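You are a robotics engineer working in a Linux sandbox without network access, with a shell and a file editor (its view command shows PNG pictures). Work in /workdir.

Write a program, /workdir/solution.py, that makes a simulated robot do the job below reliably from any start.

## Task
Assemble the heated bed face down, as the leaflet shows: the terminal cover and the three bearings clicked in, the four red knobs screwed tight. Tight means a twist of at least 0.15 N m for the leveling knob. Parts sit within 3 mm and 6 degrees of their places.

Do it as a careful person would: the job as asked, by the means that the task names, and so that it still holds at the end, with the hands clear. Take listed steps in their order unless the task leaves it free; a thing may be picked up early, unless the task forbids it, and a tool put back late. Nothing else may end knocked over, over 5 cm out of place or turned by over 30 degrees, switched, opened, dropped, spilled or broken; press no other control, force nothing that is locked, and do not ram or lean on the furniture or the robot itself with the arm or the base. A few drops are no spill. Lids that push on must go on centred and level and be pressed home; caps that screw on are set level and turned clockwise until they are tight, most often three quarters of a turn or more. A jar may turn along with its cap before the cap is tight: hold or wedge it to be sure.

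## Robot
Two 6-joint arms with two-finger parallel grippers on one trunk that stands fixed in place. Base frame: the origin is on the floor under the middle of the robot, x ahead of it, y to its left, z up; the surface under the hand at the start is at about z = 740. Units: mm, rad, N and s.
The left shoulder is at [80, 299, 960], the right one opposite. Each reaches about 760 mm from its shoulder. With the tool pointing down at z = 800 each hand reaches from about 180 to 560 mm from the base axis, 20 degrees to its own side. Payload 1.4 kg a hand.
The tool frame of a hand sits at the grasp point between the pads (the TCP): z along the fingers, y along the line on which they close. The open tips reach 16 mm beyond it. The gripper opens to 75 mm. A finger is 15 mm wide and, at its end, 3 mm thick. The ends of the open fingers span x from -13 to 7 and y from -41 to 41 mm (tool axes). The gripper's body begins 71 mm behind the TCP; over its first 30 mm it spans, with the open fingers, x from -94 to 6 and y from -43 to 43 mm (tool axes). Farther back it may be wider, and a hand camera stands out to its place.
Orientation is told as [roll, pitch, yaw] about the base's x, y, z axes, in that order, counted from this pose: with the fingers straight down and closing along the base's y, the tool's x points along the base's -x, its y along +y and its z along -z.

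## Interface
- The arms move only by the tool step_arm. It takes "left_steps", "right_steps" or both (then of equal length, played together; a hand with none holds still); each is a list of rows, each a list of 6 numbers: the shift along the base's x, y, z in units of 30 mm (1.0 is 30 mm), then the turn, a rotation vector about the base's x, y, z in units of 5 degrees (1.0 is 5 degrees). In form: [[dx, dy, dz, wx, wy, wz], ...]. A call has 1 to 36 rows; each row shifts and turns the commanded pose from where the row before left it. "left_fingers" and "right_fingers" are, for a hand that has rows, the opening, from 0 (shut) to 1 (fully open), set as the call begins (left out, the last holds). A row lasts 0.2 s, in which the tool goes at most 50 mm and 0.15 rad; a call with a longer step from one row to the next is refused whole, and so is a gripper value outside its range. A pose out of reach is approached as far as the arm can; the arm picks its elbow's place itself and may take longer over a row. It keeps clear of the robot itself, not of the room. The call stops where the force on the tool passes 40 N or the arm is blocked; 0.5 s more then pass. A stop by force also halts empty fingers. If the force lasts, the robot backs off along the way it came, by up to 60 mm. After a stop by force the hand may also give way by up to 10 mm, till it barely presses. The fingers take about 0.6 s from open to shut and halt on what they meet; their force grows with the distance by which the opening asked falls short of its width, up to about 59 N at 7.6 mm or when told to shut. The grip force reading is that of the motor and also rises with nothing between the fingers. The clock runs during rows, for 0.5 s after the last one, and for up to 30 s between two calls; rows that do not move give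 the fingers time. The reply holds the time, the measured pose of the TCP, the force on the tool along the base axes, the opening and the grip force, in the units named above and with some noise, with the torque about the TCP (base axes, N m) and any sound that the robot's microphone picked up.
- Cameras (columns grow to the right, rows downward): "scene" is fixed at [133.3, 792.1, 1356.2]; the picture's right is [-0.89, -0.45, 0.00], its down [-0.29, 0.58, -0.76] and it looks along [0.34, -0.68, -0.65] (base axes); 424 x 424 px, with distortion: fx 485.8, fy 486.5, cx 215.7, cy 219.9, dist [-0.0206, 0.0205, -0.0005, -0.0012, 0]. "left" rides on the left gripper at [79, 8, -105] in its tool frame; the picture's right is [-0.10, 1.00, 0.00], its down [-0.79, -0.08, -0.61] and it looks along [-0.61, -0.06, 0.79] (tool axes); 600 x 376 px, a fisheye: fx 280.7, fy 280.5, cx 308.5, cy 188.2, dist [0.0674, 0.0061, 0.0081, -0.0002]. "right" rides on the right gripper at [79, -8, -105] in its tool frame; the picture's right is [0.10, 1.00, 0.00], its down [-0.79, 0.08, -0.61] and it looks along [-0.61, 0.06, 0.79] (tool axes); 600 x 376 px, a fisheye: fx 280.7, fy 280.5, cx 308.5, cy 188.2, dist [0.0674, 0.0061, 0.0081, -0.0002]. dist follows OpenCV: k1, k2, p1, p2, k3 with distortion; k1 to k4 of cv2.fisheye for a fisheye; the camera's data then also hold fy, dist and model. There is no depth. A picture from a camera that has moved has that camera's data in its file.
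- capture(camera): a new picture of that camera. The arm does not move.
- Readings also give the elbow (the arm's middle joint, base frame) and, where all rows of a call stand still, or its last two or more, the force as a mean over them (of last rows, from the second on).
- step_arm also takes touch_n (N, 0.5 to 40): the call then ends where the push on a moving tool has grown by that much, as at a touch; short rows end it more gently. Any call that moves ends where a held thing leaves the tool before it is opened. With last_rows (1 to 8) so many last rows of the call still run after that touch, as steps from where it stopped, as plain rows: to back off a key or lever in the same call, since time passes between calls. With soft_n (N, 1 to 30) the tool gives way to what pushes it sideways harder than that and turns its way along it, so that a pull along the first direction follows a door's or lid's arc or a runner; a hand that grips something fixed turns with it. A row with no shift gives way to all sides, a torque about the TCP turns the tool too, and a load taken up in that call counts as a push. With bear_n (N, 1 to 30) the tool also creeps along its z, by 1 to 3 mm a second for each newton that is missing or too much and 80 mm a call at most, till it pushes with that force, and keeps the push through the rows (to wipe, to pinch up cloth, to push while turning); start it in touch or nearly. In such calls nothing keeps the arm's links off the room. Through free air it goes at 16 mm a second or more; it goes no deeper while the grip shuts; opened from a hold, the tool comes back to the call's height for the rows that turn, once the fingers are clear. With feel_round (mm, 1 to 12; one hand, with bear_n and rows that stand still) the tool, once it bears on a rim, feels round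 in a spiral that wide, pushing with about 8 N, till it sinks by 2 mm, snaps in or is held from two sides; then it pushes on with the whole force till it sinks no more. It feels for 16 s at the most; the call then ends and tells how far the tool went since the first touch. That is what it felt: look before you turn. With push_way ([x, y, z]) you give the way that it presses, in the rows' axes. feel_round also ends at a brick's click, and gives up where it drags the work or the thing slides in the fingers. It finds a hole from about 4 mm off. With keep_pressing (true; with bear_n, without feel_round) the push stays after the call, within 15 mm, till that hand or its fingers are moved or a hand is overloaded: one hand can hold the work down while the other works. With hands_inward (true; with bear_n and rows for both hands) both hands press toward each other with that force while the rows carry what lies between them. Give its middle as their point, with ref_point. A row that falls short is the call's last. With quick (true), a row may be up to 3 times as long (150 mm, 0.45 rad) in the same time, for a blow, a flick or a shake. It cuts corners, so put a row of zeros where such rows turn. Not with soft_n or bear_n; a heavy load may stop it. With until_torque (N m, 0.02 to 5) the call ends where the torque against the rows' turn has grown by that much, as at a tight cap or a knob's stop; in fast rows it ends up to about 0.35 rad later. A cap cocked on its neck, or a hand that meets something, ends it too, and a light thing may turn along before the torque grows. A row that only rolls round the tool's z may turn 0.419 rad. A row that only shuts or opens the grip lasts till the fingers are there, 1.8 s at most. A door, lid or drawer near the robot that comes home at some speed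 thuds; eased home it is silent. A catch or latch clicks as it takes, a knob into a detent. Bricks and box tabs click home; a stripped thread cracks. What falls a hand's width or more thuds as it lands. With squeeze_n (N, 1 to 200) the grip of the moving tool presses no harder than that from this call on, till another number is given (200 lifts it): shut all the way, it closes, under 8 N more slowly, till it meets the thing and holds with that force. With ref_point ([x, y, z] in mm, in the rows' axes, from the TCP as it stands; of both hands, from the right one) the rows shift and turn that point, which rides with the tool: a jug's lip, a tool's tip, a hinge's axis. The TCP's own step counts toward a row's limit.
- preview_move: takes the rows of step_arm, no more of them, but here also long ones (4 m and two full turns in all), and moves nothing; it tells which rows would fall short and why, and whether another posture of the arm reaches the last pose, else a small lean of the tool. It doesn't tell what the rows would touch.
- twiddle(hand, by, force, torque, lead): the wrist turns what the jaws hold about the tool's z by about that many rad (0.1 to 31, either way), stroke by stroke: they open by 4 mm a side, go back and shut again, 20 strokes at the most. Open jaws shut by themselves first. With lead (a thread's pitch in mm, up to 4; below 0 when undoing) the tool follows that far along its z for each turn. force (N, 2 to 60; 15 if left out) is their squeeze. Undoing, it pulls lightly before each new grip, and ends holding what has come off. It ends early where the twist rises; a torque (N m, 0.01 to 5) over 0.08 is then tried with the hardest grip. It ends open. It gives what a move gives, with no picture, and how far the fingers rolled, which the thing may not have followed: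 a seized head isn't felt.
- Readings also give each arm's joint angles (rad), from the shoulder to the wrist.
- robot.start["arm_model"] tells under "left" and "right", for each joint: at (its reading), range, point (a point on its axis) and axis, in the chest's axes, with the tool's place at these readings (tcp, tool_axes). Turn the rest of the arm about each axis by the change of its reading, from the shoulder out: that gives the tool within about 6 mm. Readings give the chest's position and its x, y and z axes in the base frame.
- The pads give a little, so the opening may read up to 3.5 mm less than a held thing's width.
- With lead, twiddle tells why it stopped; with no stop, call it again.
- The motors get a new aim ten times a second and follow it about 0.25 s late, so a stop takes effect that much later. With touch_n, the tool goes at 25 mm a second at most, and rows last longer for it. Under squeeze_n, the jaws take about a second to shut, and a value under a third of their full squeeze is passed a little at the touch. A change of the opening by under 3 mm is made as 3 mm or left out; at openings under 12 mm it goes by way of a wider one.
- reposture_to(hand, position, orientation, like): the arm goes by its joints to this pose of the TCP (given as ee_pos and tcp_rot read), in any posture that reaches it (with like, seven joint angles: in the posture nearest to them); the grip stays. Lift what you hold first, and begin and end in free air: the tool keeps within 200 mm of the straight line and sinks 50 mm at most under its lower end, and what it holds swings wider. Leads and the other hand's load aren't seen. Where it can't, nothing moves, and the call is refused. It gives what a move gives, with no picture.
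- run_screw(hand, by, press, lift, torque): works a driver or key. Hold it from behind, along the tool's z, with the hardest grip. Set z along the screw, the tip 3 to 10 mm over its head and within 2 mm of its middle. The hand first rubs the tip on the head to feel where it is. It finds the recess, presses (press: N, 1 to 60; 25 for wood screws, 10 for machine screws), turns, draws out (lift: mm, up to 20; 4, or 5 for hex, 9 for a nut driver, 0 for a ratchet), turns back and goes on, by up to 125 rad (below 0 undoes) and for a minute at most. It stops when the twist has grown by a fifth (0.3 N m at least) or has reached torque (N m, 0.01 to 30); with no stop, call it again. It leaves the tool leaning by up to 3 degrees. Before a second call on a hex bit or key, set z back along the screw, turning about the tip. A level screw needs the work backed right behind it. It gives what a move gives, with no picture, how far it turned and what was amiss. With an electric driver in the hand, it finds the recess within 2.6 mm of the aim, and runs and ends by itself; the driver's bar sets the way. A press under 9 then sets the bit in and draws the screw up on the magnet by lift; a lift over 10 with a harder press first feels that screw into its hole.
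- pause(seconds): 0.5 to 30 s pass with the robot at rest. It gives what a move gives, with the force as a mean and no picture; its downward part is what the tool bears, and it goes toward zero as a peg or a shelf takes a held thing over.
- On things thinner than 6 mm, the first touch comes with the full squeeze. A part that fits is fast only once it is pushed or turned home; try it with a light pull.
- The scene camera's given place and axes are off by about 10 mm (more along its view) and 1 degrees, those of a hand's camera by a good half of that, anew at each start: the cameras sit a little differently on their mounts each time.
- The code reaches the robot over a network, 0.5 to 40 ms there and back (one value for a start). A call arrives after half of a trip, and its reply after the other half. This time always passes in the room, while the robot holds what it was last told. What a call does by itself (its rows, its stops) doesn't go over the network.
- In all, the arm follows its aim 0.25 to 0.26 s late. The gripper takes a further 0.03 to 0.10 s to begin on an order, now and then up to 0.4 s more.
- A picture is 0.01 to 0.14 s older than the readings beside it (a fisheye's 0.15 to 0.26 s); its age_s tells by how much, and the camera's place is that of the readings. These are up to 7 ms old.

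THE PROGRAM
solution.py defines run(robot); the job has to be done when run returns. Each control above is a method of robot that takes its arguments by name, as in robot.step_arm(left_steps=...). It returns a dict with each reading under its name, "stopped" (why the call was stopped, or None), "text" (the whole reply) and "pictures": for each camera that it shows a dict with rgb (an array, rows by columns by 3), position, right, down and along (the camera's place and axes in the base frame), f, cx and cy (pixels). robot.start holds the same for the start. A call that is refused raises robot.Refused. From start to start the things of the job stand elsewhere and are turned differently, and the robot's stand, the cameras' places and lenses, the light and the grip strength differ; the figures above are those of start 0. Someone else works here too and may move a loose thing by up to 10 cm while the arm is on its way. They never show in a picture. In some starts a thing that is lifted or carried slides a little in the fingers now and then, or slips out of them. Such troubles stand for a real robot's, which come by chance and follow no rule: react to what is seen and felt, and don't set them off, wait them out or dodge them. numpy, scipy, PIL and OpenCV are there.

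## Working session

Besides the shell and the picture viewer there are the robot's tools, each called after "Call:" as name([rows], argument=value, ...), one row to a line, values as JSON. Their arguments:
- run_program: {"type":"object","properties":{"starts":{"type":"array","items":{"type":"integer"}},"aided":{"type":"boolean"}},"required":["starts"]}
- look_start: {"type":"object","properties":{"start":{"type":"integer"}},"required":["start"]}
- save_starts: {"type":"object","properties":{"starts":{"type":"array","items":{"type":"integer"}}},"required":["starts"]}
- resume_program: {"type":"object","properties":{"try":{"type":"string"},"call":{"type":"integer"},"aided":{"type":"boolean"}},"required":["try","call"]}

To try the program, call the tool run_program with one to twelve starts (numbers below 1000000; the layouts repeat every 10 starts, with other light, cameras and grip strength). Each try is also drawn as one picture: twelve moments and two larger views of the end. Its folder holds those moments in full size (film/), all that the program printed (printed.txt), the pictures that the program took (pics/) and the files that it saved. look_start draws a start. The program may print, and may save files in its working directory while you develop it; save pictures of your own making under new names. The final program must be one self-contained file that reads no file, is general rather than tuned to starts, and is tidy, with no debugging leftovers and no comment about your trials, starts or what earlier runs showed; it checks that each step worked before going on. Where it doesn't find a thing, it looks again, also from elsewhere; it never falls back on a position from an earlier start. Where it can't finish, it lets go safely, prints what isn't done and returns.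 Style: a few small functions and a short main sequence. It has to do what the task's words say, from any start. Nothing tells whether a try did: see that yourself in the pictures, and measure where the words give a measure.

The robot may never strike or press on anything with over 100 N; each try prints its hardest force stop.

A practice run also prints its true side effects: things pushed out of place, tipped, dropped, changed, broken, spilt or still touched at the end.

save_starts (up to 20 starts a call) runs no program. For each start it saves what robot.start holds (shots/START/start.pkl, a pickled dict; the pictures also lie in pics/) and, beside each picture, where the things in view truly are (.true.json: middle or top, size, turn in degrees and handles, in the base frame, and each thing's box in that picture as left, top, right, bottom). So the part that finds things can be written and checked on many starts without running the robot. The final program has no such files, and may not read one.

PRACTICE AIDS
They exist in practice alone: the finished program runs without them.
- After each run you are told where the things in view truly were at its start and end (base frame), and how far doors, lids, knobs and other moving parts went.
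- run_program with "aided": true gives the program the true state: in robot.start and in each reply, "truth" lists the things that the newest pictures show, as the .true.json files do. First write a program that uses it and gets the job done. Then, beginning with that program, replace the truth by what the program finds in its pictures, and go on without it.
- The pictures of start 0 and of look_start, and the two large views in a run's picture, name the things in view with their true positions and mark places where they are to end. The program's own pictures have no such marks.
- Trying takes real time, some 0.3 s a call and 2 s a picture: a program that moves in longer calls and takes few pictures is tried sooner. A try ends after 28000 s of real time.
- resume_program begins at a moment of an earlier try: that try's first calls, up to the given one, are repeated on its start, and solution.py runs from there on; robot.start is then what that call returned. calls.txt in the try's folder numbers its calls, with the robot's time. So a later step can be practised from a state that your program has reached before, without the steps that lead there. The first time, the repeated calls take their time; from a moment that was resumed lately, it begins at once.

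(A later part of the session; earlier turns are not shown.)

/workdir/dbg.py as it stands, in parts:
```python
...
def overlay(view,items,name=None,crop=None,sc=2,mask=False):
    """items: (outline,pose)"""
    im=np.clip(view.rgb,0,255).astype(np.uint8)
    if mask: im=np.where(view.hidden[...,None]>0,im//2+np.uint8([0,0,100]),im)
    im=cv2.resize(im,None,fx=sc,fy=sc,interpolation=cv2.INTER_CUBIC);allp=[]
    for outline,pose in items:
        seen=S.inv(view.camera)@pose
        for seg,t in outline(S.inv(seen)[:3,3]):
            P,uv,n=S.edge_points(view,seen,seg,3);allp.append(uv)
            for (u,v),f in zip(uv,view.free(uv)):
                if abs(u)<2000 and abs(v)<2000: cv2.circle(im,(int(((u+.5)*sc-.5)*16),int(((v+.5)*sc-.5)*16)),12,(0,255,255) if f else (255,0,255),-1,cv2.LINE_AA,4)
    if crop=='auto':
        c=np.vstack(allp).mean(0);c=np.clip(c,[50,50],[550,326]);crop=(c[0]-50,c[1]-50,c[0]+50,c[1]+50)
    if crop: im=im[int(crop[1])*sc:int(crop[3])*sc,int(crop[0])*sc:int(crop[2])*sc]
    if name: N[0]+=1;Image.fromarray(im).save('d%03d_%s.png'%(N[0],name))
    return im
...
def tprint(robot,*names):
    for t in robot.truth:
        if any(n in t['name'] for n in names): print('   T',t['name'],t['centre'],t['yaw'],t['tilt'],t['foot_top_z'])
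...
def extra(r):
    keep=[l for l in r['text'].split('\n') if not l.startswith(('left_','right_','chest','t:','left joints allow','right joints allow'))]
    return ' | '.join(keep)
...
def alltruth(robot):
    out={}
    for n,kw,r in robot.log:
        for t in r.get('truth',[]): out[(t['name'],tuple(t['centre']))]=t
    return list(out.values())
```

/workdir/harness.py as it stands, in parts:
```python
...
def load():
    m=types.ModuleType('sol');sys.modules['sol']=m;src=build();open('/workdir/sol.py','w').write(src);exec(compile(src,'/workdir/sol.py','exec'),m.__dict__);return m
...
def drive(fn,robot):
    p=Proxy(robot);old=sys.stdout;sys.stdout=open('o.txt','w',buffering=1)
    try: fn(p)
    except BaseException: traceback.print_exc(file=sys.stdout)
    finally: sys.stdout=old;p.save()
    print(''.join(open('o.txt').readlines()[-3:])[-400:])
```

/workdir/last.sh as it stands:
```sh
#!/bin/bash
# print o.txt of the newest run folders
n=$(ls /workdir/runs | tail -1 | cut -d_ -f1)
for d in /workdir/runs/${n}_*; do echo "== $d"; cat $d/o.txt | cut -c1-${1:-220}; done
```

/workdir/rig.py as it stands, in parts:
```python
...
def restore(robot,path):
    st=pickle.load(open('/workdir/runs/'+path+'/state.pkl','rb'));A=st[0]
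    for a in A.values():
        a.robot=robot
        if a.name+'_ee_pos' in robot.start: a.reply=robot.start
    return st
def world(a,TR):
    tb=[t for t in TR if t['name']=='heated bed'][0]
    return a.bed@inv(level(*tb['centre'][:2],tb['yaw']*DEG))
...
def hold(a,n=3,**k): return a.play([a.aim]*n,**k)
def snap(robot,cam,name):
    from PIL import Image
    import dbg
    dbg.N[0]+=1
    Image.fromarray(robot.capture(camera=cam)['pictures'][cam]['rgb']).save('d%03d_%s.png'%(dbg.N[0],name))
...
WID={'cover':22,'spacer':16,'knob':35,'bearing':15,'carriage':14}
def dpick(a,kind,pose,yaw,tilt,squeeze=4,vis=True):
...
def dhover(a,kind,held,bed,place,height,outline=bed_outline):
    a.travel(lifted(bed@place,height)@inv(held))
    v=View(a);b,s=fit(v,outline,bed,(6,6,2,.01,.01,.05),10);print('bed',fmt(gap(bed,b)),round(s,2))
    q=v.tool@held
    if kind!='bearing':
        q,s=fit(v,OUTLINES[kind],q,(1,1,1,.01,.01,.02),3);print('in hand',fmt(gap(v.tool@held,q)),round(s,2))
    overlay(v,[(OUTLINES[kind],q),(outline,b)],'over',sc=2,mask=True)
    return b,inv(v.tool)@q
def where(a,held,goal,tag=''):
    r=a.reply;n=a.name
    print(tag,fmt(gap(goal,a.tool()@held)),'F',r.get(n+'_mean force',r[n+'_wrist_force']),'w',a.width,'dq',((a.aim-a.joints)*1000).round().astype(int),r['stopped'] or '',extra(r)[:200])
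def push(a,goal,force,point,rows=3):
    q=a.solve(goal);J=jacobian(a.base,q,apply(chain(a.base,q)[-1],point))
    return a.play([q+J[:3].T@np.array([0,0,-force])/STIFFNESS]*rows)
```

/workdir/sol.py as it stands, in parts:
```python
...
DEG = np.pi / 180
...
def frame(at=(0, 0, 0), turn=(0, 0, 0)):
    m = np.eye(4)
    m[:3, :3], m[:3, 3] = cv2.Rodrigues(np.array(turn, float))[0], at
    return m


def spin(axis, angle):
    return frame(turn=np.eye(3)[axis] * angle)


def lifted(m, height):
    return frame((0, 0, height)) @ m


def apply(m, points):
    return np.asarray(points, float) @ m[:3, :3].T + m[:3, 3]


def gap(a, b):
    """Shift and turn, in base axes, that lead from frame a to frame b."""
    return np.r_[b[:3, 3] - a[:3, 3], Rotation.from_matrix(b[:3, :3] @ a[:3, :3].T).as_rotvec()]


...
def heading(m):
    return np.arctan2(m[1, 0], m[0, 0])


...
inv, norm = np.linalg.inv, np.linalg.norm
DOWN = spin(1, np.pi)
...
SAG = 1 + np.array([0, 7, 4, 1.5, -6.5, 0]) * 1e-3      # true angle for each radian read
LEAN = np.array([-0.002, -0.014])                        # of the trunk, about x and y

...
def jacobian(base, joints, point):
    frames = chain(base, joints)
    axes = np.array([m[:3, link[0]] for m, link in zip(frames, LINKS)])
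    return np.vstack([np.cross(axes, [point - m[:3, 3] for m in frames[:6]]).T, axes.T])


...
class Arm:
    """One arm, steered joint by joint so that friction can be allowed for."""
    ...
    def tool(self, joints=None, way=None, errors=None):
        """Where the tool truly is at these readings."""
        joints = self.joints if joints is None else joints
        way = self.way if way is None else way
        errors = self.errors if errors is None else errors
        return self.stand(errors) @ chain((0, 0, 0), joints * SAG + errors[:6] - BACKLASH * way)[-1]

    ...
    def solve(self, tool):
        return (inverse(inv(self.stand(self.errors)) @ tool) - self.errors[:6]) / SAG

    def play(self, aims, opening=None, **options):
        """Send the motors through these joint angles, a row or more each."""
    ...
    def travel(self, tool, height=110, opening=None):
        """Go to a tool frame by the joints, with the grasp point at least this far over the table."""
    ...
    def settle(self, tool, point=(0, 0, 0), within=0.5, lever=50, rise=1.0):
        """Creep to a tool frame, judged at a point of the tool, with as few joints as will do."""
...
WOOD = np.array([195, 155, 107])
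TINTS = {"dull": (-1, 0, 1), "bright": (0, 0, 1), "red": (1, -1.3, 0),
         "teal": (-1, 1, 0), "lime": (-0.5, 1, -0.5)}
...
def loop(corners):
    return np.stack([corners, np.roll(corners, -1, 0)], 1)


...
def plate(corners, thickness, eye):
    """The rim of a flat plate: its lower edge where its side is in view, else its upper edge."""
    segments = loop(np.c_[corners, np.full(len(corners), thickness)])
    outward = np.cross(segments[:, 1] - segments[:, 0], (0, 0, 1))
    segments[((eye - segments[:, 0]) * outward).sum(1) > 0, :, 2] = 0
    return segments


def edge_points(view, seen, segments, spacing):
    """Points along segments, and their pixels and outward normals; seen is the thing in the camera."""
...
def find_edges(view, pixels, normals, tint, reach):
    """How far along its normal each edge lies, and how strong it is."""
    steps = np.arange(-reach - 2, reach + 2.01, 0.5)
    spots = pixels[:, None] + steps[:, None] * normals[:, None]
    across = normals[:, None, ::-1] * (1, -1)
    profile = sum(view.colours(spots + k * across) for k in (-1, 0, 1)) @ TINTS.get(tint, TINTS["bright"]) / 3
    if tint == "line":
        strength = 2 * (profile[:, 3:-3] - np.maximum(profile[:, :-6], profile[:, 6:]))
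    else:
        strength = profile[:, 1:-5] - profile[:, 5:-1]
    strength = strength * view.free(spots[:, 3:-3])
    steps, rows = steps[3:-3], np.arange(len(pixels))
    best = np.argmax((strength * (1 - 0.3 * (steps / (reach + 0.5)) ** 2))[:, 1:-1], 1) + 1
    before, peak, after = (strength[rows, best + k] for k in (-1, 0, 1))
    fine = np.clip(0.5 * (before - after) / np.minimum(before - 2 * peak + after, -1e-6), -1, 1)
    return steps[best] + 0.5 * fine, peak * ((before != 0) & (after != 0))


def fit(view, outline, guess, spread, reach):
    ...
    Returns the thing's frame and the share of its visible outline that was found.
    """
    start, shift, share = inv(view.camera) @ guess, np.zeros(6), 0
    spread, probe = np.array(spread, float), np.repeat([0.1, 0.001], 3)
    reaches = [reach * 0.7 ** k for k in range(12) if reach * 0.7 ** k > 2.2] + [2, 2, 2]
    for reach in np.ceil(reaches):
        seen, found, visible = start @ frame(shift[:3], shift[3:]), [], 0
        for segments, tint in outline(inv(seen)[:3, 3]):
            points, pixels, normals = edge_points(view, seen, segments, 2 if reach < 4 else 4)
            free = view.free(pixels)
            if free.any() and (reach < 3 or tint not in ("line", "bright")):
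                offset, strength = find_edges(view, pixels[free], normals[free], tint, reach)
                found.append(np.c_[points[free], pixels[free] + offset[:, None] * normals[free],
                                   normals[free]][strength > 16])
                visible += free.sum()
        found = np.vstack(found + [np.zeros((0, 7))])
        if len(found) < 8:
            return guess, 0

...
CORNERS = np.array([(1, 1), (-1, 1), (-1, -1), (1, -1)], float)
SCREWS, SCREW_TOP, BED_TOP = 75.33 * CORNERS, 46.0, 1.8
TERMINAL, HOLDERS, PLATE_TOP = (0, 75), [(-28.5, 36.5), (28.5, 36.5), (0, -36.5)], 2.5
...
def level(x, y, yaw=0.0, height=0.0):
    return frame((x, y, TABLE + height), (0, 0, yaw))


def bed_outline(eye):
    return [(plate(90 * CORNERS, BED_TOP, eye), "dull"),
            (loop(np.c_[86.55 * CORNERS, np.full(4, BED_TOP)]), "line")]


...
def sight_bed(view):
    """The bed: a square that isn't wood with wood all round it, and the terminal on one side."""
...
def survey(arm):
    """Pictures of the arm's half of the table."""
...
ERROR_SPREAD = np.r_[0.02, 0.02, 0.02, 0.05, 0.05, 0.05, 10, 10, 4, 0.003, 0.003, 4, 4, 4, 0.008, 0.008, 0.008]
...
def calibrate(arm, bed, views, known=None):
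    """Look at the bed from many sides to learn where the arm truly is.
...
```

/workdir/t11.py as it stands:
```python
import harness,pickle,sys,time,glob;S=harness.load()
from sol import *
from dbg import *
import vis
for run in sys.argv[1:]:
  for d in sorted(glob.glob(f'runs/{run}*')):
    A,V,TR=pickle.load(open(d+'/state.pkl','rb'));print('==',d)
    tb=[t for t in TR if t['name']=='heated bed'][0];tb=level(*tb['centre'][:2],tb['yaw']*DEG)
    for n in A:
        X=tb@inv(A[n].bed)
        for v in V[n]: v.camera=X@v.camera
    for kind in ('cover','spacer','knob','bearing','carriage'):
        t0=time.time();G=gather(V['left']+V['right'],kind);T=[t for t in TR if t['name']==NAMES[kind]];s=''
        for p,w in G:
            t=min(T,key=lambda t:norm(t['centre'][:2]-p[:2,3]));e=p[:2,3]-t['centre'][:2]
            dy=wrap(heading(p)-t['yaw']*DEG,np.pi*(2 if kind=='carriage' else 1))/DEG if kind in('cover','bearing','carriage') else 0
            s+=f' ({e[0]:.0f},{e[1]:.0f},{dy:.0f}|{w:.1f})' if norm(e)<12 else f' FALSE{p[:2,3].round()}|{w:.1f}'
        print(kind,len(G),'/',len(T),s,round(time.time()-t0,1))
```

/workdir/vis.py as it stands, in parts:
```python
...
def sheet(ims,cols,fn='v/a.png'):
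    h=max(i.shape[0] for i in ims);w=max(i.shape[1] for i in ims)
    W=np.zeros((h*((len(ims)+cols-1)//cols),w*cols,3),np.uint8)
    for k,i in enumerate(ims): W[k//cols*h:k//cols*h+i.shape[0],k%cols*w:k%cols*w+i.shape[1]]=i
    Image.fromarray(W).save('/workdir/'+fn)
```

View /workdir/v/a.png

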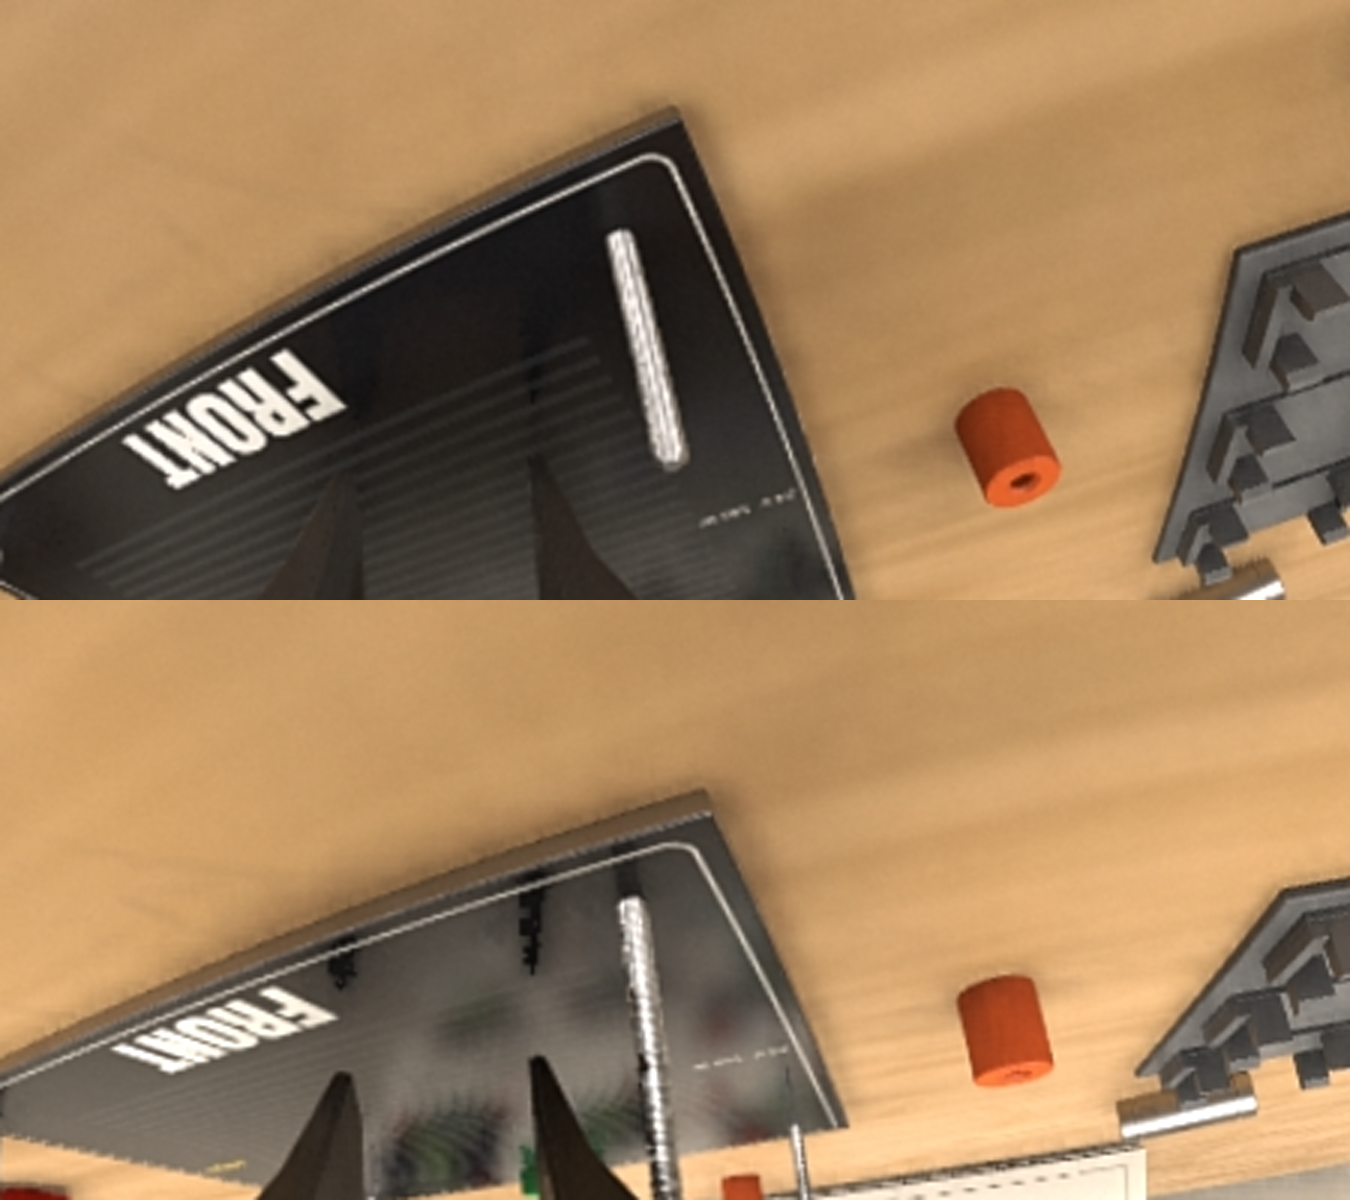

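```bash
cd /workdir && python - <<'E'
s=open('p3_things.py').read()
s=s.replace("75.33 * CORNERS, 46.0, 1.8","75.33 * CORNERS, 46.0, 4.0")
s=s.replace('''    return [(plate(90 * CORNERS, BED_TOP, eye), "dull"),
            (loop(np.c_[86.55 * CORNERS, np.full(4, BED_TOP)]), "line")]''','''    """The far edges, the near sides (which mirror the table) and the white line near the rim."""
    rim, line = plate(90 * CORNERS, BED_TOP, eye), loop(np.c_[86.55 * CORNERS, np.full(4, BED_TOP)])
    near = rim[:, 0, 2] == 0
    return [(rim[~near], "dull"), (rim[near] + (0, 0, 2), "rough"), (line + 0.03 * (line[:, ::-1] - line), "line")]''')
open('p3_things.py','w').write(s)
s=open('p2_vision.py').read()
s=s.replace('''TINTS = {"dull": (-1, 0, 1), "bright": (0, 0, 1),''','''TINTS = {"dull": (-1, 0, 1), "rough": (-1, 0, 1), "line": (0, 0, 1),''')
s=s.replace('TINTS.get(tint, TINTS["bright"])','TINTS[tint]')
s=s.replace('''            points, pixels, normals = edge_points(view, seen, segments, 2 if reach < 4 else 4)
            free = view.free(pixels)
            if free.any() and (reach < 3 or tint not in ("line", "bright")):''','''            if not len(segments) or tint == ("rough" if reach < 3 else "line"):
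                continue
            points, pixels, normals = edge_points(view, seen, segments, 2 if reach < 4 else 4)
            free = view.free(pixels)
            if free.any():''')
open('p2_vision.py','w').write(s)
s=open('p1_base.py').read().replace("LEAN = np.array([-0.002, -0.014])","LEAN = np.array([0, -0.0143])  ");open('p1_base.py','w').write(s)
s=open('dbg.py').read().replace("            P,uv,n=S.edge_points","            if not len(seg): continue\n            P,uv,n=S.edge_points");open('dbg.py','w').write(s)
E
cat > d_calib.py <<'E'
import sys
sys.path.insert(0,'/workdir')
import harness,pickle,time
S=harness.load()
from sol import *
from dbg import *
from rig import *
def main(robot):
    A={n:Arm(robot,n) for n in('left','right')}
    park=lambda a:a.travel(frame((230,a.side*420,950))@DOWN)
    for a in A.values(): park(a)
    V={};known=None;adj=S.adjust;last={}
    def spy(arm,s,*k): last['s']=s;return adj(arm,s,*k)
    S.adjust=spy
    for n,a in A.items():
        V[n]=survey(a)
        beds=[b for v in V[n] for b in sight_bed(v)];print(n,[(round(heading(b)/DEG),round(s,2)) for b,s in beds])
        b=max(beds,key=lambda p:p[1])[0] if beds else known
        known=calibrate(a,level(*b[:2,3],heading(b)),V[n],known);a.bed=known
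        R=np.array([gap(known,v.camera@s) for v,s in last['s']]);print(len(R),(np.sqrt((R**2).mean(0))*np.repeat([1,1000],3)).round(2),(a.errors/ERROR_SPREAD).round(1))
        park(a)
    pickle.dump((A,V,alltruth(robot)),open('state.pkl','wb'));print('\n\n\n')
def run(robot): harness.drive(main,robot)
E
cp d_calib.py solution.py
```

```text
(no output)
```

Call:
run_program(starts=[0,3], aided=true)

```text
start 0: the program ran to its end; ended at 140 s after 84 calls; force stops 0; side effects: none; picture: runs/027_start0/film.png
truly, at the start (base frame, mm): heated bed middle [470.0, 100.0, 763.0], turned -90.0 degrees; silicone spacer middle [638.0, 140.0, 749.0], turned -167.0 degrees; silicone spacer middle [310.0, 474.0, 749.0], turned 56.0 degrees; silicone spacer middle [471.0, 228.0, 749.0], turned -121.0 degrees; silicone spacer middle [309.0, 434.0, 749.0], turned 115.0 degrees; bed carriage middle [441.0, -232.0, 752.0], turned -83.0 degrees; terminal cover middle [523.0, 428.0, 747.0], turned 69.0 degrees; linear bearing middle [402.0, 329.0, 747.0], turned -77.0 degrees; linear bearing middle [315.0, 232.0, 747.0], turned -21.0 degrees; linear bearing middle [602.0, 303.0, 747.0], turned -72.0 degrees; leveling knob middle [331.0, 20.0, 746.0], turned 42.0 degrees; leveling knob middle [534.0, -90.0, 746.0], turned 155.0 degrees; leveling knob middle [459.0, -67.0, 746.0], turned 168.0 degrees; leveling knob middle [296.0, -202.0, 746.0], turned -168.0 degrees; bearing rest middle [505.0, 310.0, 748.0], turned -90.0 degrees
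truly, at the end (base frame, mm): heated bed middle [470.0, 100.0, 763.0], turned -90.0 degrees; silicone spacer middle [638.0, 140.0, 749.0], turned -167.0 degrees; silicone spacer middle [310.0, 474.0, 749.0], turned 56.0 degrees; silicone spacer middle [471.0, 228.0, 749.0], turned -121.0 degrees; silicone spacer middle [309.0, 434.0, 749.0], turned 115.0 degrees; bed carriage middle [441.0, -232.0, 752.0], turned -83.0 degrees; terminal cover middle [523.0, 428.0, 747.0], turned 69.0 degrees; linear bearing middle [402.0, 329.0, 747.0], turned -77.0 degrees; linear bearing middle [315.0, 232.0, 747.0], turned -21.0 degrees; linear bearing middle [602.0, 303.0, 747.0], turned -72.0 degrees; leveling knob middle [331.0, 20.0, 746.0], turned 42.0 degrees; leveling knob middle [534.0, -90.0, 746.0], turned 155.0 degrees; leveling knob middle [459.0, -67.0, 746.0], turned 168.0 degrees; leveling knob middle [296.0, -202.0, 746.0], turned -168.0 degrees; bearing rest middle [505.0, 310.0, 748.0], turned -90.0 degrees

start 3: the program ran to its end; ended at 139 s after 84 calls; force stops 0; side effects: none; picture: runs/027_start3/film.png
truly, at the start (base frame, mm): heated bed middle [572.0, -37.0, 763.0], turned -82.0 degrees; silicone spacer middle [421.0, 130.0, 749.0], turned -67.0 degrees; silicone spacer middle [467.0, 146.0, 749.0], turned -139.0 degrees; silicone spacer middle [414.0, 12.0, 749.0], turned 19.0 degrees; silicone spacer middle [432.0, -44.0, 749.0], turned -24.0 degrees; bed carriage middle [579.0, -269.0, 752.0], turned 77.0 degrees; terminal cover middle [421.0, -97.0, 747.0], turned -122.0 degrees; linear bearing middle [722.0, 110.0, 747.0], turned -3.0 degrees; linear bearing middle [536.0, 235.0, 747.0], turned 32.0 degrees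; linear bearing middle [699.0, -14.0, 747.0], turned 98.0 degrees; leveling knob middle [574.0, -452.0, 746.0], turned -16.0 degrees; leveling knob middle [473.0, -416.0, 746.0], turned 126.0 degrees; leveling knob middle [493.0, -496.0, 746.0], turned -53.0 degrees; leveling knob middle [424.0, -329.0, 746.0], turned 91.0 degrees; bearing rest middle [605.0, 160.0, 748.0], turned -90.0 degrees
truly, at the end (base frame, mm): heated bed middle [572.0, -37.0, 763.0], turned -82.0 degrees; silicone spacer middle [421.0, 130.0, 749.0], turned -67.0 degrees; silicone spacer middle [467.0, 146.0, 749.0], turned -139.0 degrees; silicone spacer middle [414.0, 12.0, 749.0], turned 19.0 degrees; silicone spacer middle [432.0, -44.0, 749.0], turned -24.0 degrees; bed carriage middle [579.0, -269.0, 752.0], turned 77.0 degrees; terminal cover middle [421.0, -97.0, 747.0], turned -122.0 degrees; linear bearing middle [722.0, 110.0, 747.0], turned -3.0 degrees; linear bearing middle [536.0, 235.0, 747.0], turned 32.0 degrees; linear bearing middle [699.0, -14.0, 747.0], turned 98.0 degrees; leveling knob middle [574.0, -452.0, 746.0], turned -16.0 degrees; leveling knob middle [473.0, -416.0, 746.0], turned 126.0 degrees; leveling knob middle [493.0, -496.0, 746.0], turned -53.0 degrees; leveling knob middle [424.0, -329.0, 746.0], turned 91.0 degrees
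```

```bash
cd /workdir && ./last.sh 330; python t11.py 027 | grep -v bearing; tail -qn1 runs/027*/calls.txt
```

```text
== /workdir/runs/027_start0
left [(-89, np.float64(0.69)), (-89, np.float64(0.87))]
14 [0.39 0.53 0.25 1.46 1.27 1.1 ] [ 0.   0.3 -0.4 -0.5  0.9 -0.2  0.  -0.  -0.3 -0.1  0.6 -0.1  1.2 -1.5  0.1  0.6 -0.2]
right [(-95, np.float64(0.8)), (-95, np.float64(0.73)), (-94, np.float64(0.64))]
14 [0.76 0.54 0.35 1.12 1.27 2.04] [-0.   0.9 -0.8 -1.   1.1  1.6  0.1  0.1  0.5 -1.   0.6  0.2 -0.5  0.9 -0.5  0.4 -1.2]




== /workdir/runs/027_start3
left [(-84, np.float64(0.66)), (-84, np.float64(0.69)), (-84, np.float64(0.67))]
14 [0.37 0.59 0.28 0.88 1.21 1.81] [-0.1  0.7 -0.5  0.5 -0.4  0.2  0.   0.  -0.1  0.8  0.8  3.3  0.2 -2.9 -1.4  1.5 -0.9]
right [(-80, np.float64(0.6)), (-81, np.float64(0.7)), (-81, np.float64(0.82))]
14 [0.31 0.63 0.38 0.96 1.58 1.56] [-1.   0.5 -0.   0.8  0.6 -0.7 -0.  -0.4 -0.6 -0.2 -1.2  0.7  0.1  0.1 -0.2  1.  -0.2]




== runs/027_start0
cover 1 / 1  (2,1,0|3.9) 0.3
spacer 4 / 4  (2,-0,0|6.9) (3,2,0|6.6) (-1,1,0|2.8) (-0,1,0|2.4) 0.3
knob 4 / 4  (3,-3,0|5.8) (3,-0,0|5.1) (-0,-1,0|4.1) (-2,1,0|2.7) 0.2
carriage 1 / 1  (-2,2,1|5.5) 1.5
== runs/027_start3
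cover 1 / 1  (-3,4,-1|3.9) 0.3
spacer 4 / 4  (1,2,0|9.3) (-1,-4,0|9.3) (-1,3,0|8.5) (-2,-4,0|4.7) 0.4
knob 4 / 4  (4,-0,0|3.5) (-0,1,0|3.1) (7,-1,0|2.8) (5,-2,0|2.8) 0.2
carriage 1 / 1  (2,-2,-0|4.9) 1.0
84 140.4 s step_arm
84 139.3 s step_arm
```

```bash
cd /workdir && cat >> rig.py <<'E'
def peck(a,held,goal,entry,off=(0,0),steps=(40,15,15),tag='',over=2.0,yaw=0):
    """goal: seated frame; entry: height over it at which the first contact comes"""
    out=goal[:2,3]-a.base[:2];r=norm(out);u=np.r_[out/r,0];w=np.cross((0,0,1),u)
    G=frame(u*off[0]+w*off[1])@goal@spin(2,yaw*DEG);T=G@inv(held);pt=held[:3,3]
    arc=jacobian(a.base,a.solve(lifted(T,entry)),G[:3,3]+(0,0,entry))[:3,1];arc=arc/-arc[2]
    S0=frame(-arc*over)@lifted(T,entry)
    if norm(gap(a.tool(),S0)[:3])>4: a.line(lifted(S0,2),6)
    m=a.settle(S0,pt,0.45,rise=.45)
    g=gap(goal,a.tool()@held);c=g[:3]+arc*(g[2]-entry)
    s='%s off(%.1f,%.1f) yaw %.1f from %.1f:'%(tag,c@u,c@w,g[5]/DEG,g[2]-entry)
    for st in steps:
        j=a.aim.copy();j[1]+=st/1000;a.play(np.linspace(a.aim,j,4)[1:]);g=gap(goal,a.tool()@held)
        s+='  z%.1f (%.1f,%.1f) d%d'%(g[2]-entry,g[:3]@u,g[:3]@w,(a.aim-a.joints)[1]*1000)
        if a.reply['stopped']: s+=' STOP '+a.reply['stopped']
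        if g[2]-entry<-5: break
    print(s,extra(a.reply).replace('stops so far','')[:80])
    return g[2]-entry
def unpeck(a,h):
    a.line(lifted(a.tool(),h),4)
E
cat > solution.py <<'E'
import sys
sys.path.insert(0,'/workdir')
import harness,pickle,time
S=harness.load()
from sol import *
from dbg import *
from rig import *
OFF=[(3,0),(2,0),(1,0),(-1,0),(-2,0),(-3,0),(0,2.5),(0,1.5),(0,-1.5),(0,-2.5),(0,0)]
def main(robot):
    A,V,TR=restore(robot,'027_start0');a=A['left'];X=world(a,TR);bed=a.bed
    pose=X@level(523,428,69*DEG)
    yaw=heading(pose)-np.pi/2;WID['cover']=32
    held=dpick(a,'cover',pose,yaw,22*DEG,10)
    place=frame((0,75,BED_TOP),(0,0,np.pi))
    bed,held=dhover(a,'cover',held,bed,place,25)
    goal=bed@place;T=goal@inv(held);pt=held[:3,3]
    for off in OFF:
        d=peck(a,held,goal,10,off,tag='cover')
        if off!=(0,0): unpeck(a,5-d)
    for f in (3,6,10,15,20,25,30):
        push(a,T,f,pt);where(a,held,goal,'F%d'%f)
    snap(robot,'left','pushed');tprint(robot,'cover','heated')
    a.play([a.solve(T)]*2);hold(a,4,opening=45);a.line(lifted(T,60));snap(robot,'left','done');tprint(robot,'cover','heated')
    for (x,y),k in zip([(471,228),(310,474),(309,434),(638,140)],(0,1,2,3)):
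        pose=X@level(x,y);s=apply(bed,(*SCREWS[k],BED_TOP));az=lambda p:np.arctan2(p[1]-300,p[0]-60)
        r=max(norm(pose[:2,3]-(60,300)),norm(s[:2]-(60,300)));tilt=np.clip((r-450)/4.5,10,45)*DEG
        print('--- spacer',k,r,tilt/DEG)
        held=dpick(a,'spacer',pose,az(pose[:3,3]),tilt,4)
        place=frame((*SCREWS[k],BED_TOP),(0,0,az(s)-az(pose[:3,3])+heading(pose)-heading(bed)))
        bed,held=dhover(a,'spacer',held,bed,place,60)
        goal=bed@place;T=goal@inv(held);pt=held[:3,3]
        for off in (OFF if k in(0,2) else [])+[(0,0),(1.3,0),(-1.3,0),(2.5,0),(-2.5,0)]:
            d=peck(a,held,goal,42,off,tag='spacer')
            if d<-4.5 and (k not in(0,2) or off==(0,0) or off not in OFF): break
            unpeck(a,5-d)
        a.line(lifted(T,1),4);where(a,held,goal,1)
        hold(a,4,opening=30);a.line(lifted(T,70));snap(robot,'left','done');tprint(robot,'spacer','heated')
    a.travel(frame((230,a.side*420,950))@DOWN)
    pickle.dump((A,V,TR,bed),open('state.pkl','wb'));print('\n\n\n')
def run(robot): harness.drive(main,robot)
E
```

```text
(no output)
```

Call:
resume_program(try="027_start0", call=84, aided=true)

```text
start 0: the program ran to its end; ended at 885 s after 593 calls; force stops 0; side effects: none; picture: runs/028_start0/film.png
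truly, at the start (base frame, mm): heated bed middle [470.0, 100.0, 763.0], turned -90.0 degrees; silicone spacer middle [638.0, 140.0, 749.0], turned -167.0 degrees; silicone spacer middle [310.0, 474.0, 749.0], turned 56.0 degrees; silicone spacer middle [471.0, 228.0, 749.0], turned -121.0 degrees; silicone spacer middle [309.0, 434.0, 749.0], turned 115.0 degrees; bed carriage middle [441.0, -232.0, 752.0], turned -83.0 degrees; terminal cover middle [523.0, 428.0, 747.0], turned 69.0 degrees; linear bearing middle [402.0, 329.0, 747.0], turned -77.0 degrees; linear bearing middle [315.0, 232.0, 747.0], turned -21.0 degrees; linear bearing middle [602.0, 303.0, 747.0], turned -72.0 degrees; leveling knob middle [331.0, 20.0, 746.0], turned 42.0 degrees; leveling knob middle [534.0, -90.0, 746.0], turned 155.0 degrees; leveling knob middle [459.0, -67.0, 746.0], turned 168.0 degrees; leveling knob middle [296.0, -202.0, 746.0], turned -168.0 degrees; bearing rest middle [505.0, 310.0, 748.0], turned -90.0 degrees
truly, at the end (base frame, mm): heated bed middle [469.0, 101.0, 763.0], turned -90.0 degrees; silicone spacer middle [394.0, 26.0, 753.0], turned 171.0 degrees; silicone spacer middle [364.0, 434.0, 749.0], turned 55.0 degrees; silicone spacer middle [544.0, 26.0, 753.0], turned -165.0 degrees; silicone spacer middle [394.0, 175.0, 753.0], turned 46.0 degrees; bed carriage middle [441.0, -232.0, 752.0], turned -83.0 degrees; terminal cover middle [539.0, 101.0, 755.0], turned 92.0 degrees; linear bearing middle [402.0, 329.0, 747.0], turned -77.0 degrees; linear bearing middle [315.0, 232.0, 747.0], turned -21.0 degrees; linear bearing middle [602.0, 303.0, 747.0], turned -72.0 degrees; leveling knob middle [331.0, 20.0, 746.0], turned 42.0 degrees; leveling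 knob middle [534.0, -90.0, 746.0], turned 155.0 degrees; leveling knob middle [459.0, -67.0, 746.0], turned 168.0 degrees; leveling knob middle [296.0, -202.0, 746.0], turned -168.0 degrees; bearing rest middle [505.0, 310.0, 748.0], turned -90.0 degrees
```

```bash
cd /workdir && ./last.sh 180 | grep -v "T silicone.*749\|^at \|^shut"
```

```text
== /workdir/runs/028_start0
cover hover [ 1.9 -0.6 -0.9  0.   0.   0.2] 0.99
held [ 0.8  0.  -0.5  0.   0.   0.1] 1.0
free z [ 0.5 -0.2 -0.4  0.   0.   0.1] 0.95
pad in part [-0.   0.7  9.7]
bed [ 0.8  1.7  0.1  0.1 -0.2  0.3] 0.91
in hand [ 0.6 -0.2 -0.3  0.1  0.4 -0.4] 1.0
cover off(2.2,-0.1) yaw -0.0 from 3.4:  z-3.5 (1.3,0.3) d20  z-3.9 (1.2,0.4) d33  z-4.2 (1.1,0.6) d47 
cover off(1.4,0.1) yaw 0.1 from 3.8:  z-2.1 (0.3,0.2) d28  z-3.5 (0.0,-0.0) d40  z-4.0 (0.0,0.2) d54 
cover off(1.4,0.1) yaw 0.0 from 1.6:  z-2.7 (0.2,0.1) d30  z-3.6 (-0.2,-0.0) d44  z-4.0 (-0.1,-0.1) d58 
cover off(-1.1,0.4) yaw 0.1 from 2.1:  z-0.6 (-2.7,0.3) d37  z-3.7 (-4.2,0.1) d46  z-3.9 (-4.3,0.2) d61 
cover off(-2.3,0.3) yaw -0.1 from 3.0:  z1.7 (-1.7,0.7) d37  z-3.5 (-3.8,0.3) d42  z-4.1 (-4.0,0.2) d55 
cover off(-2.1,0.1) yaw -0.1 from 0.8:  z-3.7 (-3.8,0.3) d31  z-4.3 (-3.7,-0.0) d41  z-4.4 (-3.4,0.2) d55 
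cover off(0.1,2.5) yaw -0.1 from 1.7:  z-3.3 (-1.2,2.5) d30  z-3.9 (-1.1,3.0) d43  z-4.3 (-1.0,3.0) d58 
cover off(0.7,1.4) yaw -0.0 from 0.8:  z-2.8 (-0.4,1.8) d32  z-3.8 (-0.8,1.7) d44  z-4.4 (-0.5,1.5) d56 
cover off(-0.2,-1.5) yaw -0.0 from 2.4:  z0.2 (-0.5,-1.7) d36  z-3.5 (-1.9,-1.4) d43  z-4.1 (-2.0,-1.6) d57 
cover off(-0.3,-2.5) yaw -0.1 from 3.5:  z1.8 (0.4,-2.5) d37  z-3.6 (-1.7,-2.4) d42  z-3.9 (-1.8,-2.4) d57 
cover off(0.7,-0.1) yaw -0.0 from 1.1:  z0.3 (0.9,0.0) d38  z-3.6 (-0.8,-0.1) d46  z-4.2 (-1.0,-0.3) d60 
F3 [-0.6  0.3  6.5  0.4 -0.  -0.1] F [-2.79, 1.08, 4.12] w 31.1 dq [ 2 31 14 -3 -6  1]  
F6 [-1.   0.2  6.2  0.4  0.  -0. ] F [1.83, -0.63, 5.24] w 31.1 dq [ 3 51 23 12 -7 -1]  
F10 [-1.5  0.5  5.4  0.4  0.1 -0.1] F [1.93, -0.87, 8.65] w 31.1 dq [ 3 75 35 31 -8  0]  
F15 [-2.1  1.5  4.3  0.5  0.3 -0. ] F [-0.23, -0.63, 13.57] w 31.1 dq [  1 104  53  52  -9  -1]  
F20 [-3.5  1.8  3.3  0.6  0.6 -0.1] F [0.53, -0.27, 18.06] w 31.1 dq [  2 135  69  73  -9  -2]  
F25 [-6.2  2.9  1.   0.8  1.1 -0.1] F [-0.68, 0.36, 22.79] w 31.1 dq [  2 165  81  94 -10  -2]  
F30 [-9.5  4.2 -4.9  1.1  1.8  0. ] F [-0.02, 0.13, 26.61] w 31.1 dq [  2 187  95 116 -11  -5]  
   T heated bed [470.0, 100.0, 763.0] -90.0 0 [740.0, 786.0]
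   T terminal cover [542.0, 101.0, 760.0] 90.0 1 [753.0, 767.0]
   T heated bed [470.0, 100.0, 763.0] -90.0 0 [740.0, 786.0]
   T terminal cover [540.0, 100.0, 755.0] 92.0 28 [744.0, 767.0]
--- spacer 0 562.7427450482742 25.053943344060926
spacer hover [ 0.3 -1.2 -0.5 -0.  -0.   0. ] 1.0
held [ 0.7  0.5 -0.3  0.   0.  -0. ] 0.96
free z [ 0.7 -0.2 -0.5  0.   0.  -0. ] 1.0
pad in part [-0.9  0.2 10.5]
bed [ 0.3 -0.9 -1.3 -0.  -0.1  0. ] 0.84
in hand [ 0.1 -0.1 -0.1  0.   0.  -0. ] 0.91
spacer off(3.3,-0.0) yaw -0.1 from 0.6:  z-0.1 (3.0,-0.9) d38  z-0.8 (3.0,-0.3) d51  z-1.2 (2.9,-0.6) d64 
spacer off(2.5,-0.7) yaw -0.2 from 0.8:  z-0.9 (2.4,-0.6) d34  z-1.2 (2.1,-0.8) d49  z-1.9 (1.9,-0.7) d62 
spacer off(0.8,1.1) yaw -0.0 from 2.2:  z-0.1 (1.0,0.8) d34  z-0.3 (0.9,1.3) d48  z-0.8 (0.9,1.5) d54 
spacer off(-0.6,-0.1) yaw -0.1 from 0.2:  z-0.3 (-0.8,0.6) d39  z-1.9 (-0.3,0.0) d51  z-2.4 (-0.1,0.4) d64 
spacer off(-2.1,-0.1) yaw -0.0 from 2.4:  z-0.2 (-2.2,0.0) d34  z-0.4 (-2.2,0.5) d49  z-0.7 (-2.4,0.1) d64 
spacer off(-2.2,0.0) yaw 0.1 from 1.1:  z-0.1 (-2.2,-0.6) d37  z-0.7 (-2.4,-0.6) d51  z-0.9 (-2.4,-0.7) d66 
spacer off(0.6,3.1) yaw 0.2 from 0.5:  z-0.7 (0.2,2.6) d37  z-1.0 (0.2,2.7) d47  z-1.3 (0.1,3.1) d61 
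spacer off(-0.5,1.5) yaw 0.1 from 3.6:  z-0.5 (-0.5,1.5) d30  z-0.6 (-0.6,1.6) d45  z-1.3 (-0.7,0.8) d53 
spacer off(0.5,-1.4) yaw -0.0 from 1.2:  z-1.4 (-0.6,-1.5) d38  z-2.6 (-0.1,-1.7) d50  z-3.1 (0.2,-1.9) d63 
spacer off(0.8,-2.5) yaw -0.1 from 1.0:  z-5.4 (-0.7,-2.7) d29 
spacer off(-0.7,-0.1) yaw -0.1 from 3.3:  z-0.5 (-0.9,-0.2) d32  z-0.9 (-1.0,-0.1) d47  z-1.4 (-0.9,-0.2) d61 
spacer off(-0.0,-0.1) yaw -0.1 from 1.2:  z-1.3 (-0.5,0.0) d34  z-2.0 (-0.7,-0.1) d48  z-2.8 (-0.5,-0.5) d61 
spacer off(1.3,-0.2) yaw -0.1 from 1.7:  z-1.1 (1.0,-0.3) d34  z-1.6 (0.7,-0.3) d49  z-2.2 (0.6,-0.4) d62 
spacer off(-1.8,-0.2) yaw -0.1 from 4.0:  z2.3 (-1.1,-0.5) d37  z-0.8 (-3.1,-0.2) d48  z-1.2 (-3.2,-0.4) d63 
spacer off(2.1,-0.0) yaw 0.2 from 3.4:  z2.4 (2.9,0.1) d38  z-0.8 (1.9,0.2) d48  z-1.0 (2.1,-0.2) d61 
spacer off(-3.8,-0.4) yaw 0.1 from 3.7:  z1.2 (-3.0,-0.5) d40  z-0.9 (-3.5,-0.5) d50  z-1.0 (-3.5,-0.6) d56 
1 [ 0.7 -1.5 38.5 -0.4 -1.  -0. ] F [-11.5, 6.0, 9.6] w 14.4 dq [  2  63   5 -51  -1  -1]  
   T heated bed [470.0, 100.0, 763.0] -90.0 0 [740.0, 786.0]
   T silicone spacer [545.0, 25.0, 753.0] -166.0 0 [744.0, 762.0]
--- spacer 1 507.12236262411034 12.693858360913408
spacer hover [0. 0. 0. 0. 0. 0.] 0
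held [0. 0. 0. 0. 0. 0.] 0
free z [0. 0. 0. 0. 0. 0.] 0
pad in part [ 0.3 -0.3  9.9]
bed [ 0.5  0.4  1.  -0.   0.1  0.1] 0.85
in hand [0. 0. 0. 0. 0. 0.] 0
spacer off(-0.7,0.0) yaw 0.0 from 3.0:  z1.5 (-0.7,0.1) d38  z-6.8 (-4.3,0.3) d38 
1 [-0.7  0.2  5.7 -0.1 -0.3  0. ] F [-6.7, 1.9, 0.3] w 12.3 dq [ -1  13 -12   3   1   0]  
   T heated bed [470.0, 100.0, 763.0] -90.0 0 [740.0, 786.0]
   T silicone spacer [545.0, 25.0, 753.0] -166.0 0 [744.0, 762.0]
--- spacer 2 363.1807526813168 10.0
spacer hover [ 0.  -0.4 -0.2 -0.  -0.  -0. ] 1.0
held [ 0.6 -0.3 -0.4  0.  -0.   0. ] 1.0
free z [ 1.   0.3 -1.1  0.  -0.   0. ] 1.0
pad in part [-1.  -0.6 10.8]
bed [-0.6  0.1  0.1 -0.   0.1 -0.2] 0.92
in hand [-0.5  0.2 -0.6 -0.  -0.   0. ] 0.95
spacer off(3.1,-0.1) yaw -0.1 from 1.6:  z-2.4 (1.5,-0.0) d28  z-2.8 (1.4,0.0) d39  z-2.8 (1.3,0.1) d52 
spacer off(2.3,0.3) yaw -0.0 from 1.7:  z-2.6 (1.1,0.5) d27  z-2.7 (0.7,0.4) d42  z-2.9 (0.8,0.5) d50 
spacer off(1.6,0.1) yaw 0.1 from 1.8:  z-2.4 (0.1,0.5) d27  z-3.0 (-0.1,0.5) d40  z-3.0 (0.0,0.8) d52 
spacer off(-0.9,0.2) yaw 0.0 from 1.6:  z-2.0 (-2.0,0.4) d29  z-2.5 (-1.4,0.4) d41  z-6.1 (-1.2,0.1) d43 
spacer off(-1.5,0.3) yaw 0.1 from 1.0:  z-1.6 (-2.6,0.5) d32  z-2.0 (-2.5,0.5) d46  z-2.7 (-2.2,0.5) d58 
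spacer off(-3.9,0.3) yaw -0.1 from 3.3:  z-1.2 (-4.5,0.2) d26  z-1.3 (-4.7,0.3) d41  z-1.5 (-4.8,0.2) d55 
spacer off(0.9,2.5) yaw 0.1 from 1.0:  z-0.9 (0.3,2.5) d33  z-1.5 (0.1,2.5) d46  z-1.7 (0.0,2.6) d56 
spacer off(-0.8,1.6) yaw -0.0 from 3.0:  z-1.3 (-1.3,1.9) d26  z-1.9 (-1.2,1.6) d38  z-2.1 (-1.4,1.5) d51 
spacer off(0.5,-2.3) yaw -0.1 from 1.2:  z-1.3 (-0.3,-1.8) d32  z-1.8 (-0.3,-1.3) d46  z-13.2 (-1.7,-1.1) d28 
spacer off(0.1,-2.4) yaw 0.1 from 2.8:  z-0.6 (-0.4,-2.7) d30  z-1.1 (-0.7,-2.0) d43  z-1.4 (-0.5,-1.8) d55 
spacer off(-0.9,0.1) yaw -0.0 from 3.0:  z-1.4 (-1.6,0.3) d27  z-1.7 (-1.7,0.2) d41  z-11.8 (-2.2,0.1) d26 
1 [-0.2 -0.6  1.4  0.   0.2 -0.1] F [0.0, 0.3, -0.2] w 14.2 dq [ 2 -1  3 -4  0  0]  
   T heated bed [469.0, 101.0, 763.0] -90.0 0 [740.0, 786.0]
   T silicone spacer [544.0, 26.0, 753.0] -165.0 0 [744.0, 762.0]
   T silicone spacer [394.0, 175.0, 753.0] 46.0 0 [744.0, 762.0]
--- spacer 3 605.3344047165073 34.51875660366828
spacer hover [ 2.3 -0.  -0.1  0.  -0.   0. ] 1.0
held [ 2.5 -0.8  0.5 -0.  -0.  -0. ] 0.6
free z [-0.3  1.3  0.4 -0.  -0.  -0. ] 0.75
pad in part [-2.4  1.1  8.8]
bed [-2.2  0.6  0.2 -0.1  0.1  0.1] 0.79
in hand [-0.6  0.8 -0.9 -0.1 -0.1 -0. ] 0.81
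spacer off(-0.7,-0.1) yaw -0.4 from 2.9:  z-1.4 (-1.4,-0.2) d29  z-1.8 (-1.2,0.2) d42  z-2.2 (-1.2,0.3) d56 
spacer off(0.9,0.2) yaw -0.3 from 2.3:  z-1.8 (0.4,-0.1) d30  z-2.1 (0.4,0.3) d44  z-2.6 (0.4,0.2) d58 
spacer off(-1.7,-0.1) yaw -0.3 from 2.7:  z-1.6 (-2.4,-0.5) d30  z-2.0 (-2.3,-0.3) d43  z-2.3 (-2.0,-0.1) d56 
spacer off(3.1,0.2) yaw -0.3 from 0.4:  z-3.3 (2.3,0.7) d30  z-8.8 (2.4,0.2) d29 
1 [ 1.7 -1.9  3.8 -0.6 -0.3  0.1] F [0.6, 0.9, -0.6] w 14.6 dq [ 0  3  0  4  2 -2]  
   T heated bed [469.0, 101.0, 763.0] -90.0 0 [740.0, 786.0]
   T silicone spacer [394.0, 26.0, 753.0] 171.0 0 [744.0, 762.0]
   T silicone spacer [544.0, 26.0, 753.0] -165.0 0 [744.0, 762.0]
   T silicone spacer [394.0, 175.0, 753.0] 46.0 0 [744.0, 762.0]
```

```bash
cd /workdir && python - <<'E'
import numpy as np,cv2,glob
from PIL import Image
import vis
ims=[]
for r in ('026','028'):
  for p in ('pushed','done'):
    f=sorted(glob.glob(f'runs/{r}_start0/d*_{p}.png'))[0]
    ims.append(cv2.resize(np.array(Image.open(f).convert('RGB'))[50:230,225:405],None,fx=2.6,fy=2.6,interpolation=cv2.INTER_CUBIC))
  ims.append(cv2.resize(np.array(Image.open(sorted(glob.glob(f'runs/{r}_start0/d*_over.png'))[0]))[100:460,450:810],None,fx=1.3,fy=1.3))
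vis.sheet(ims,3)
E
```

```text
(no output)
```

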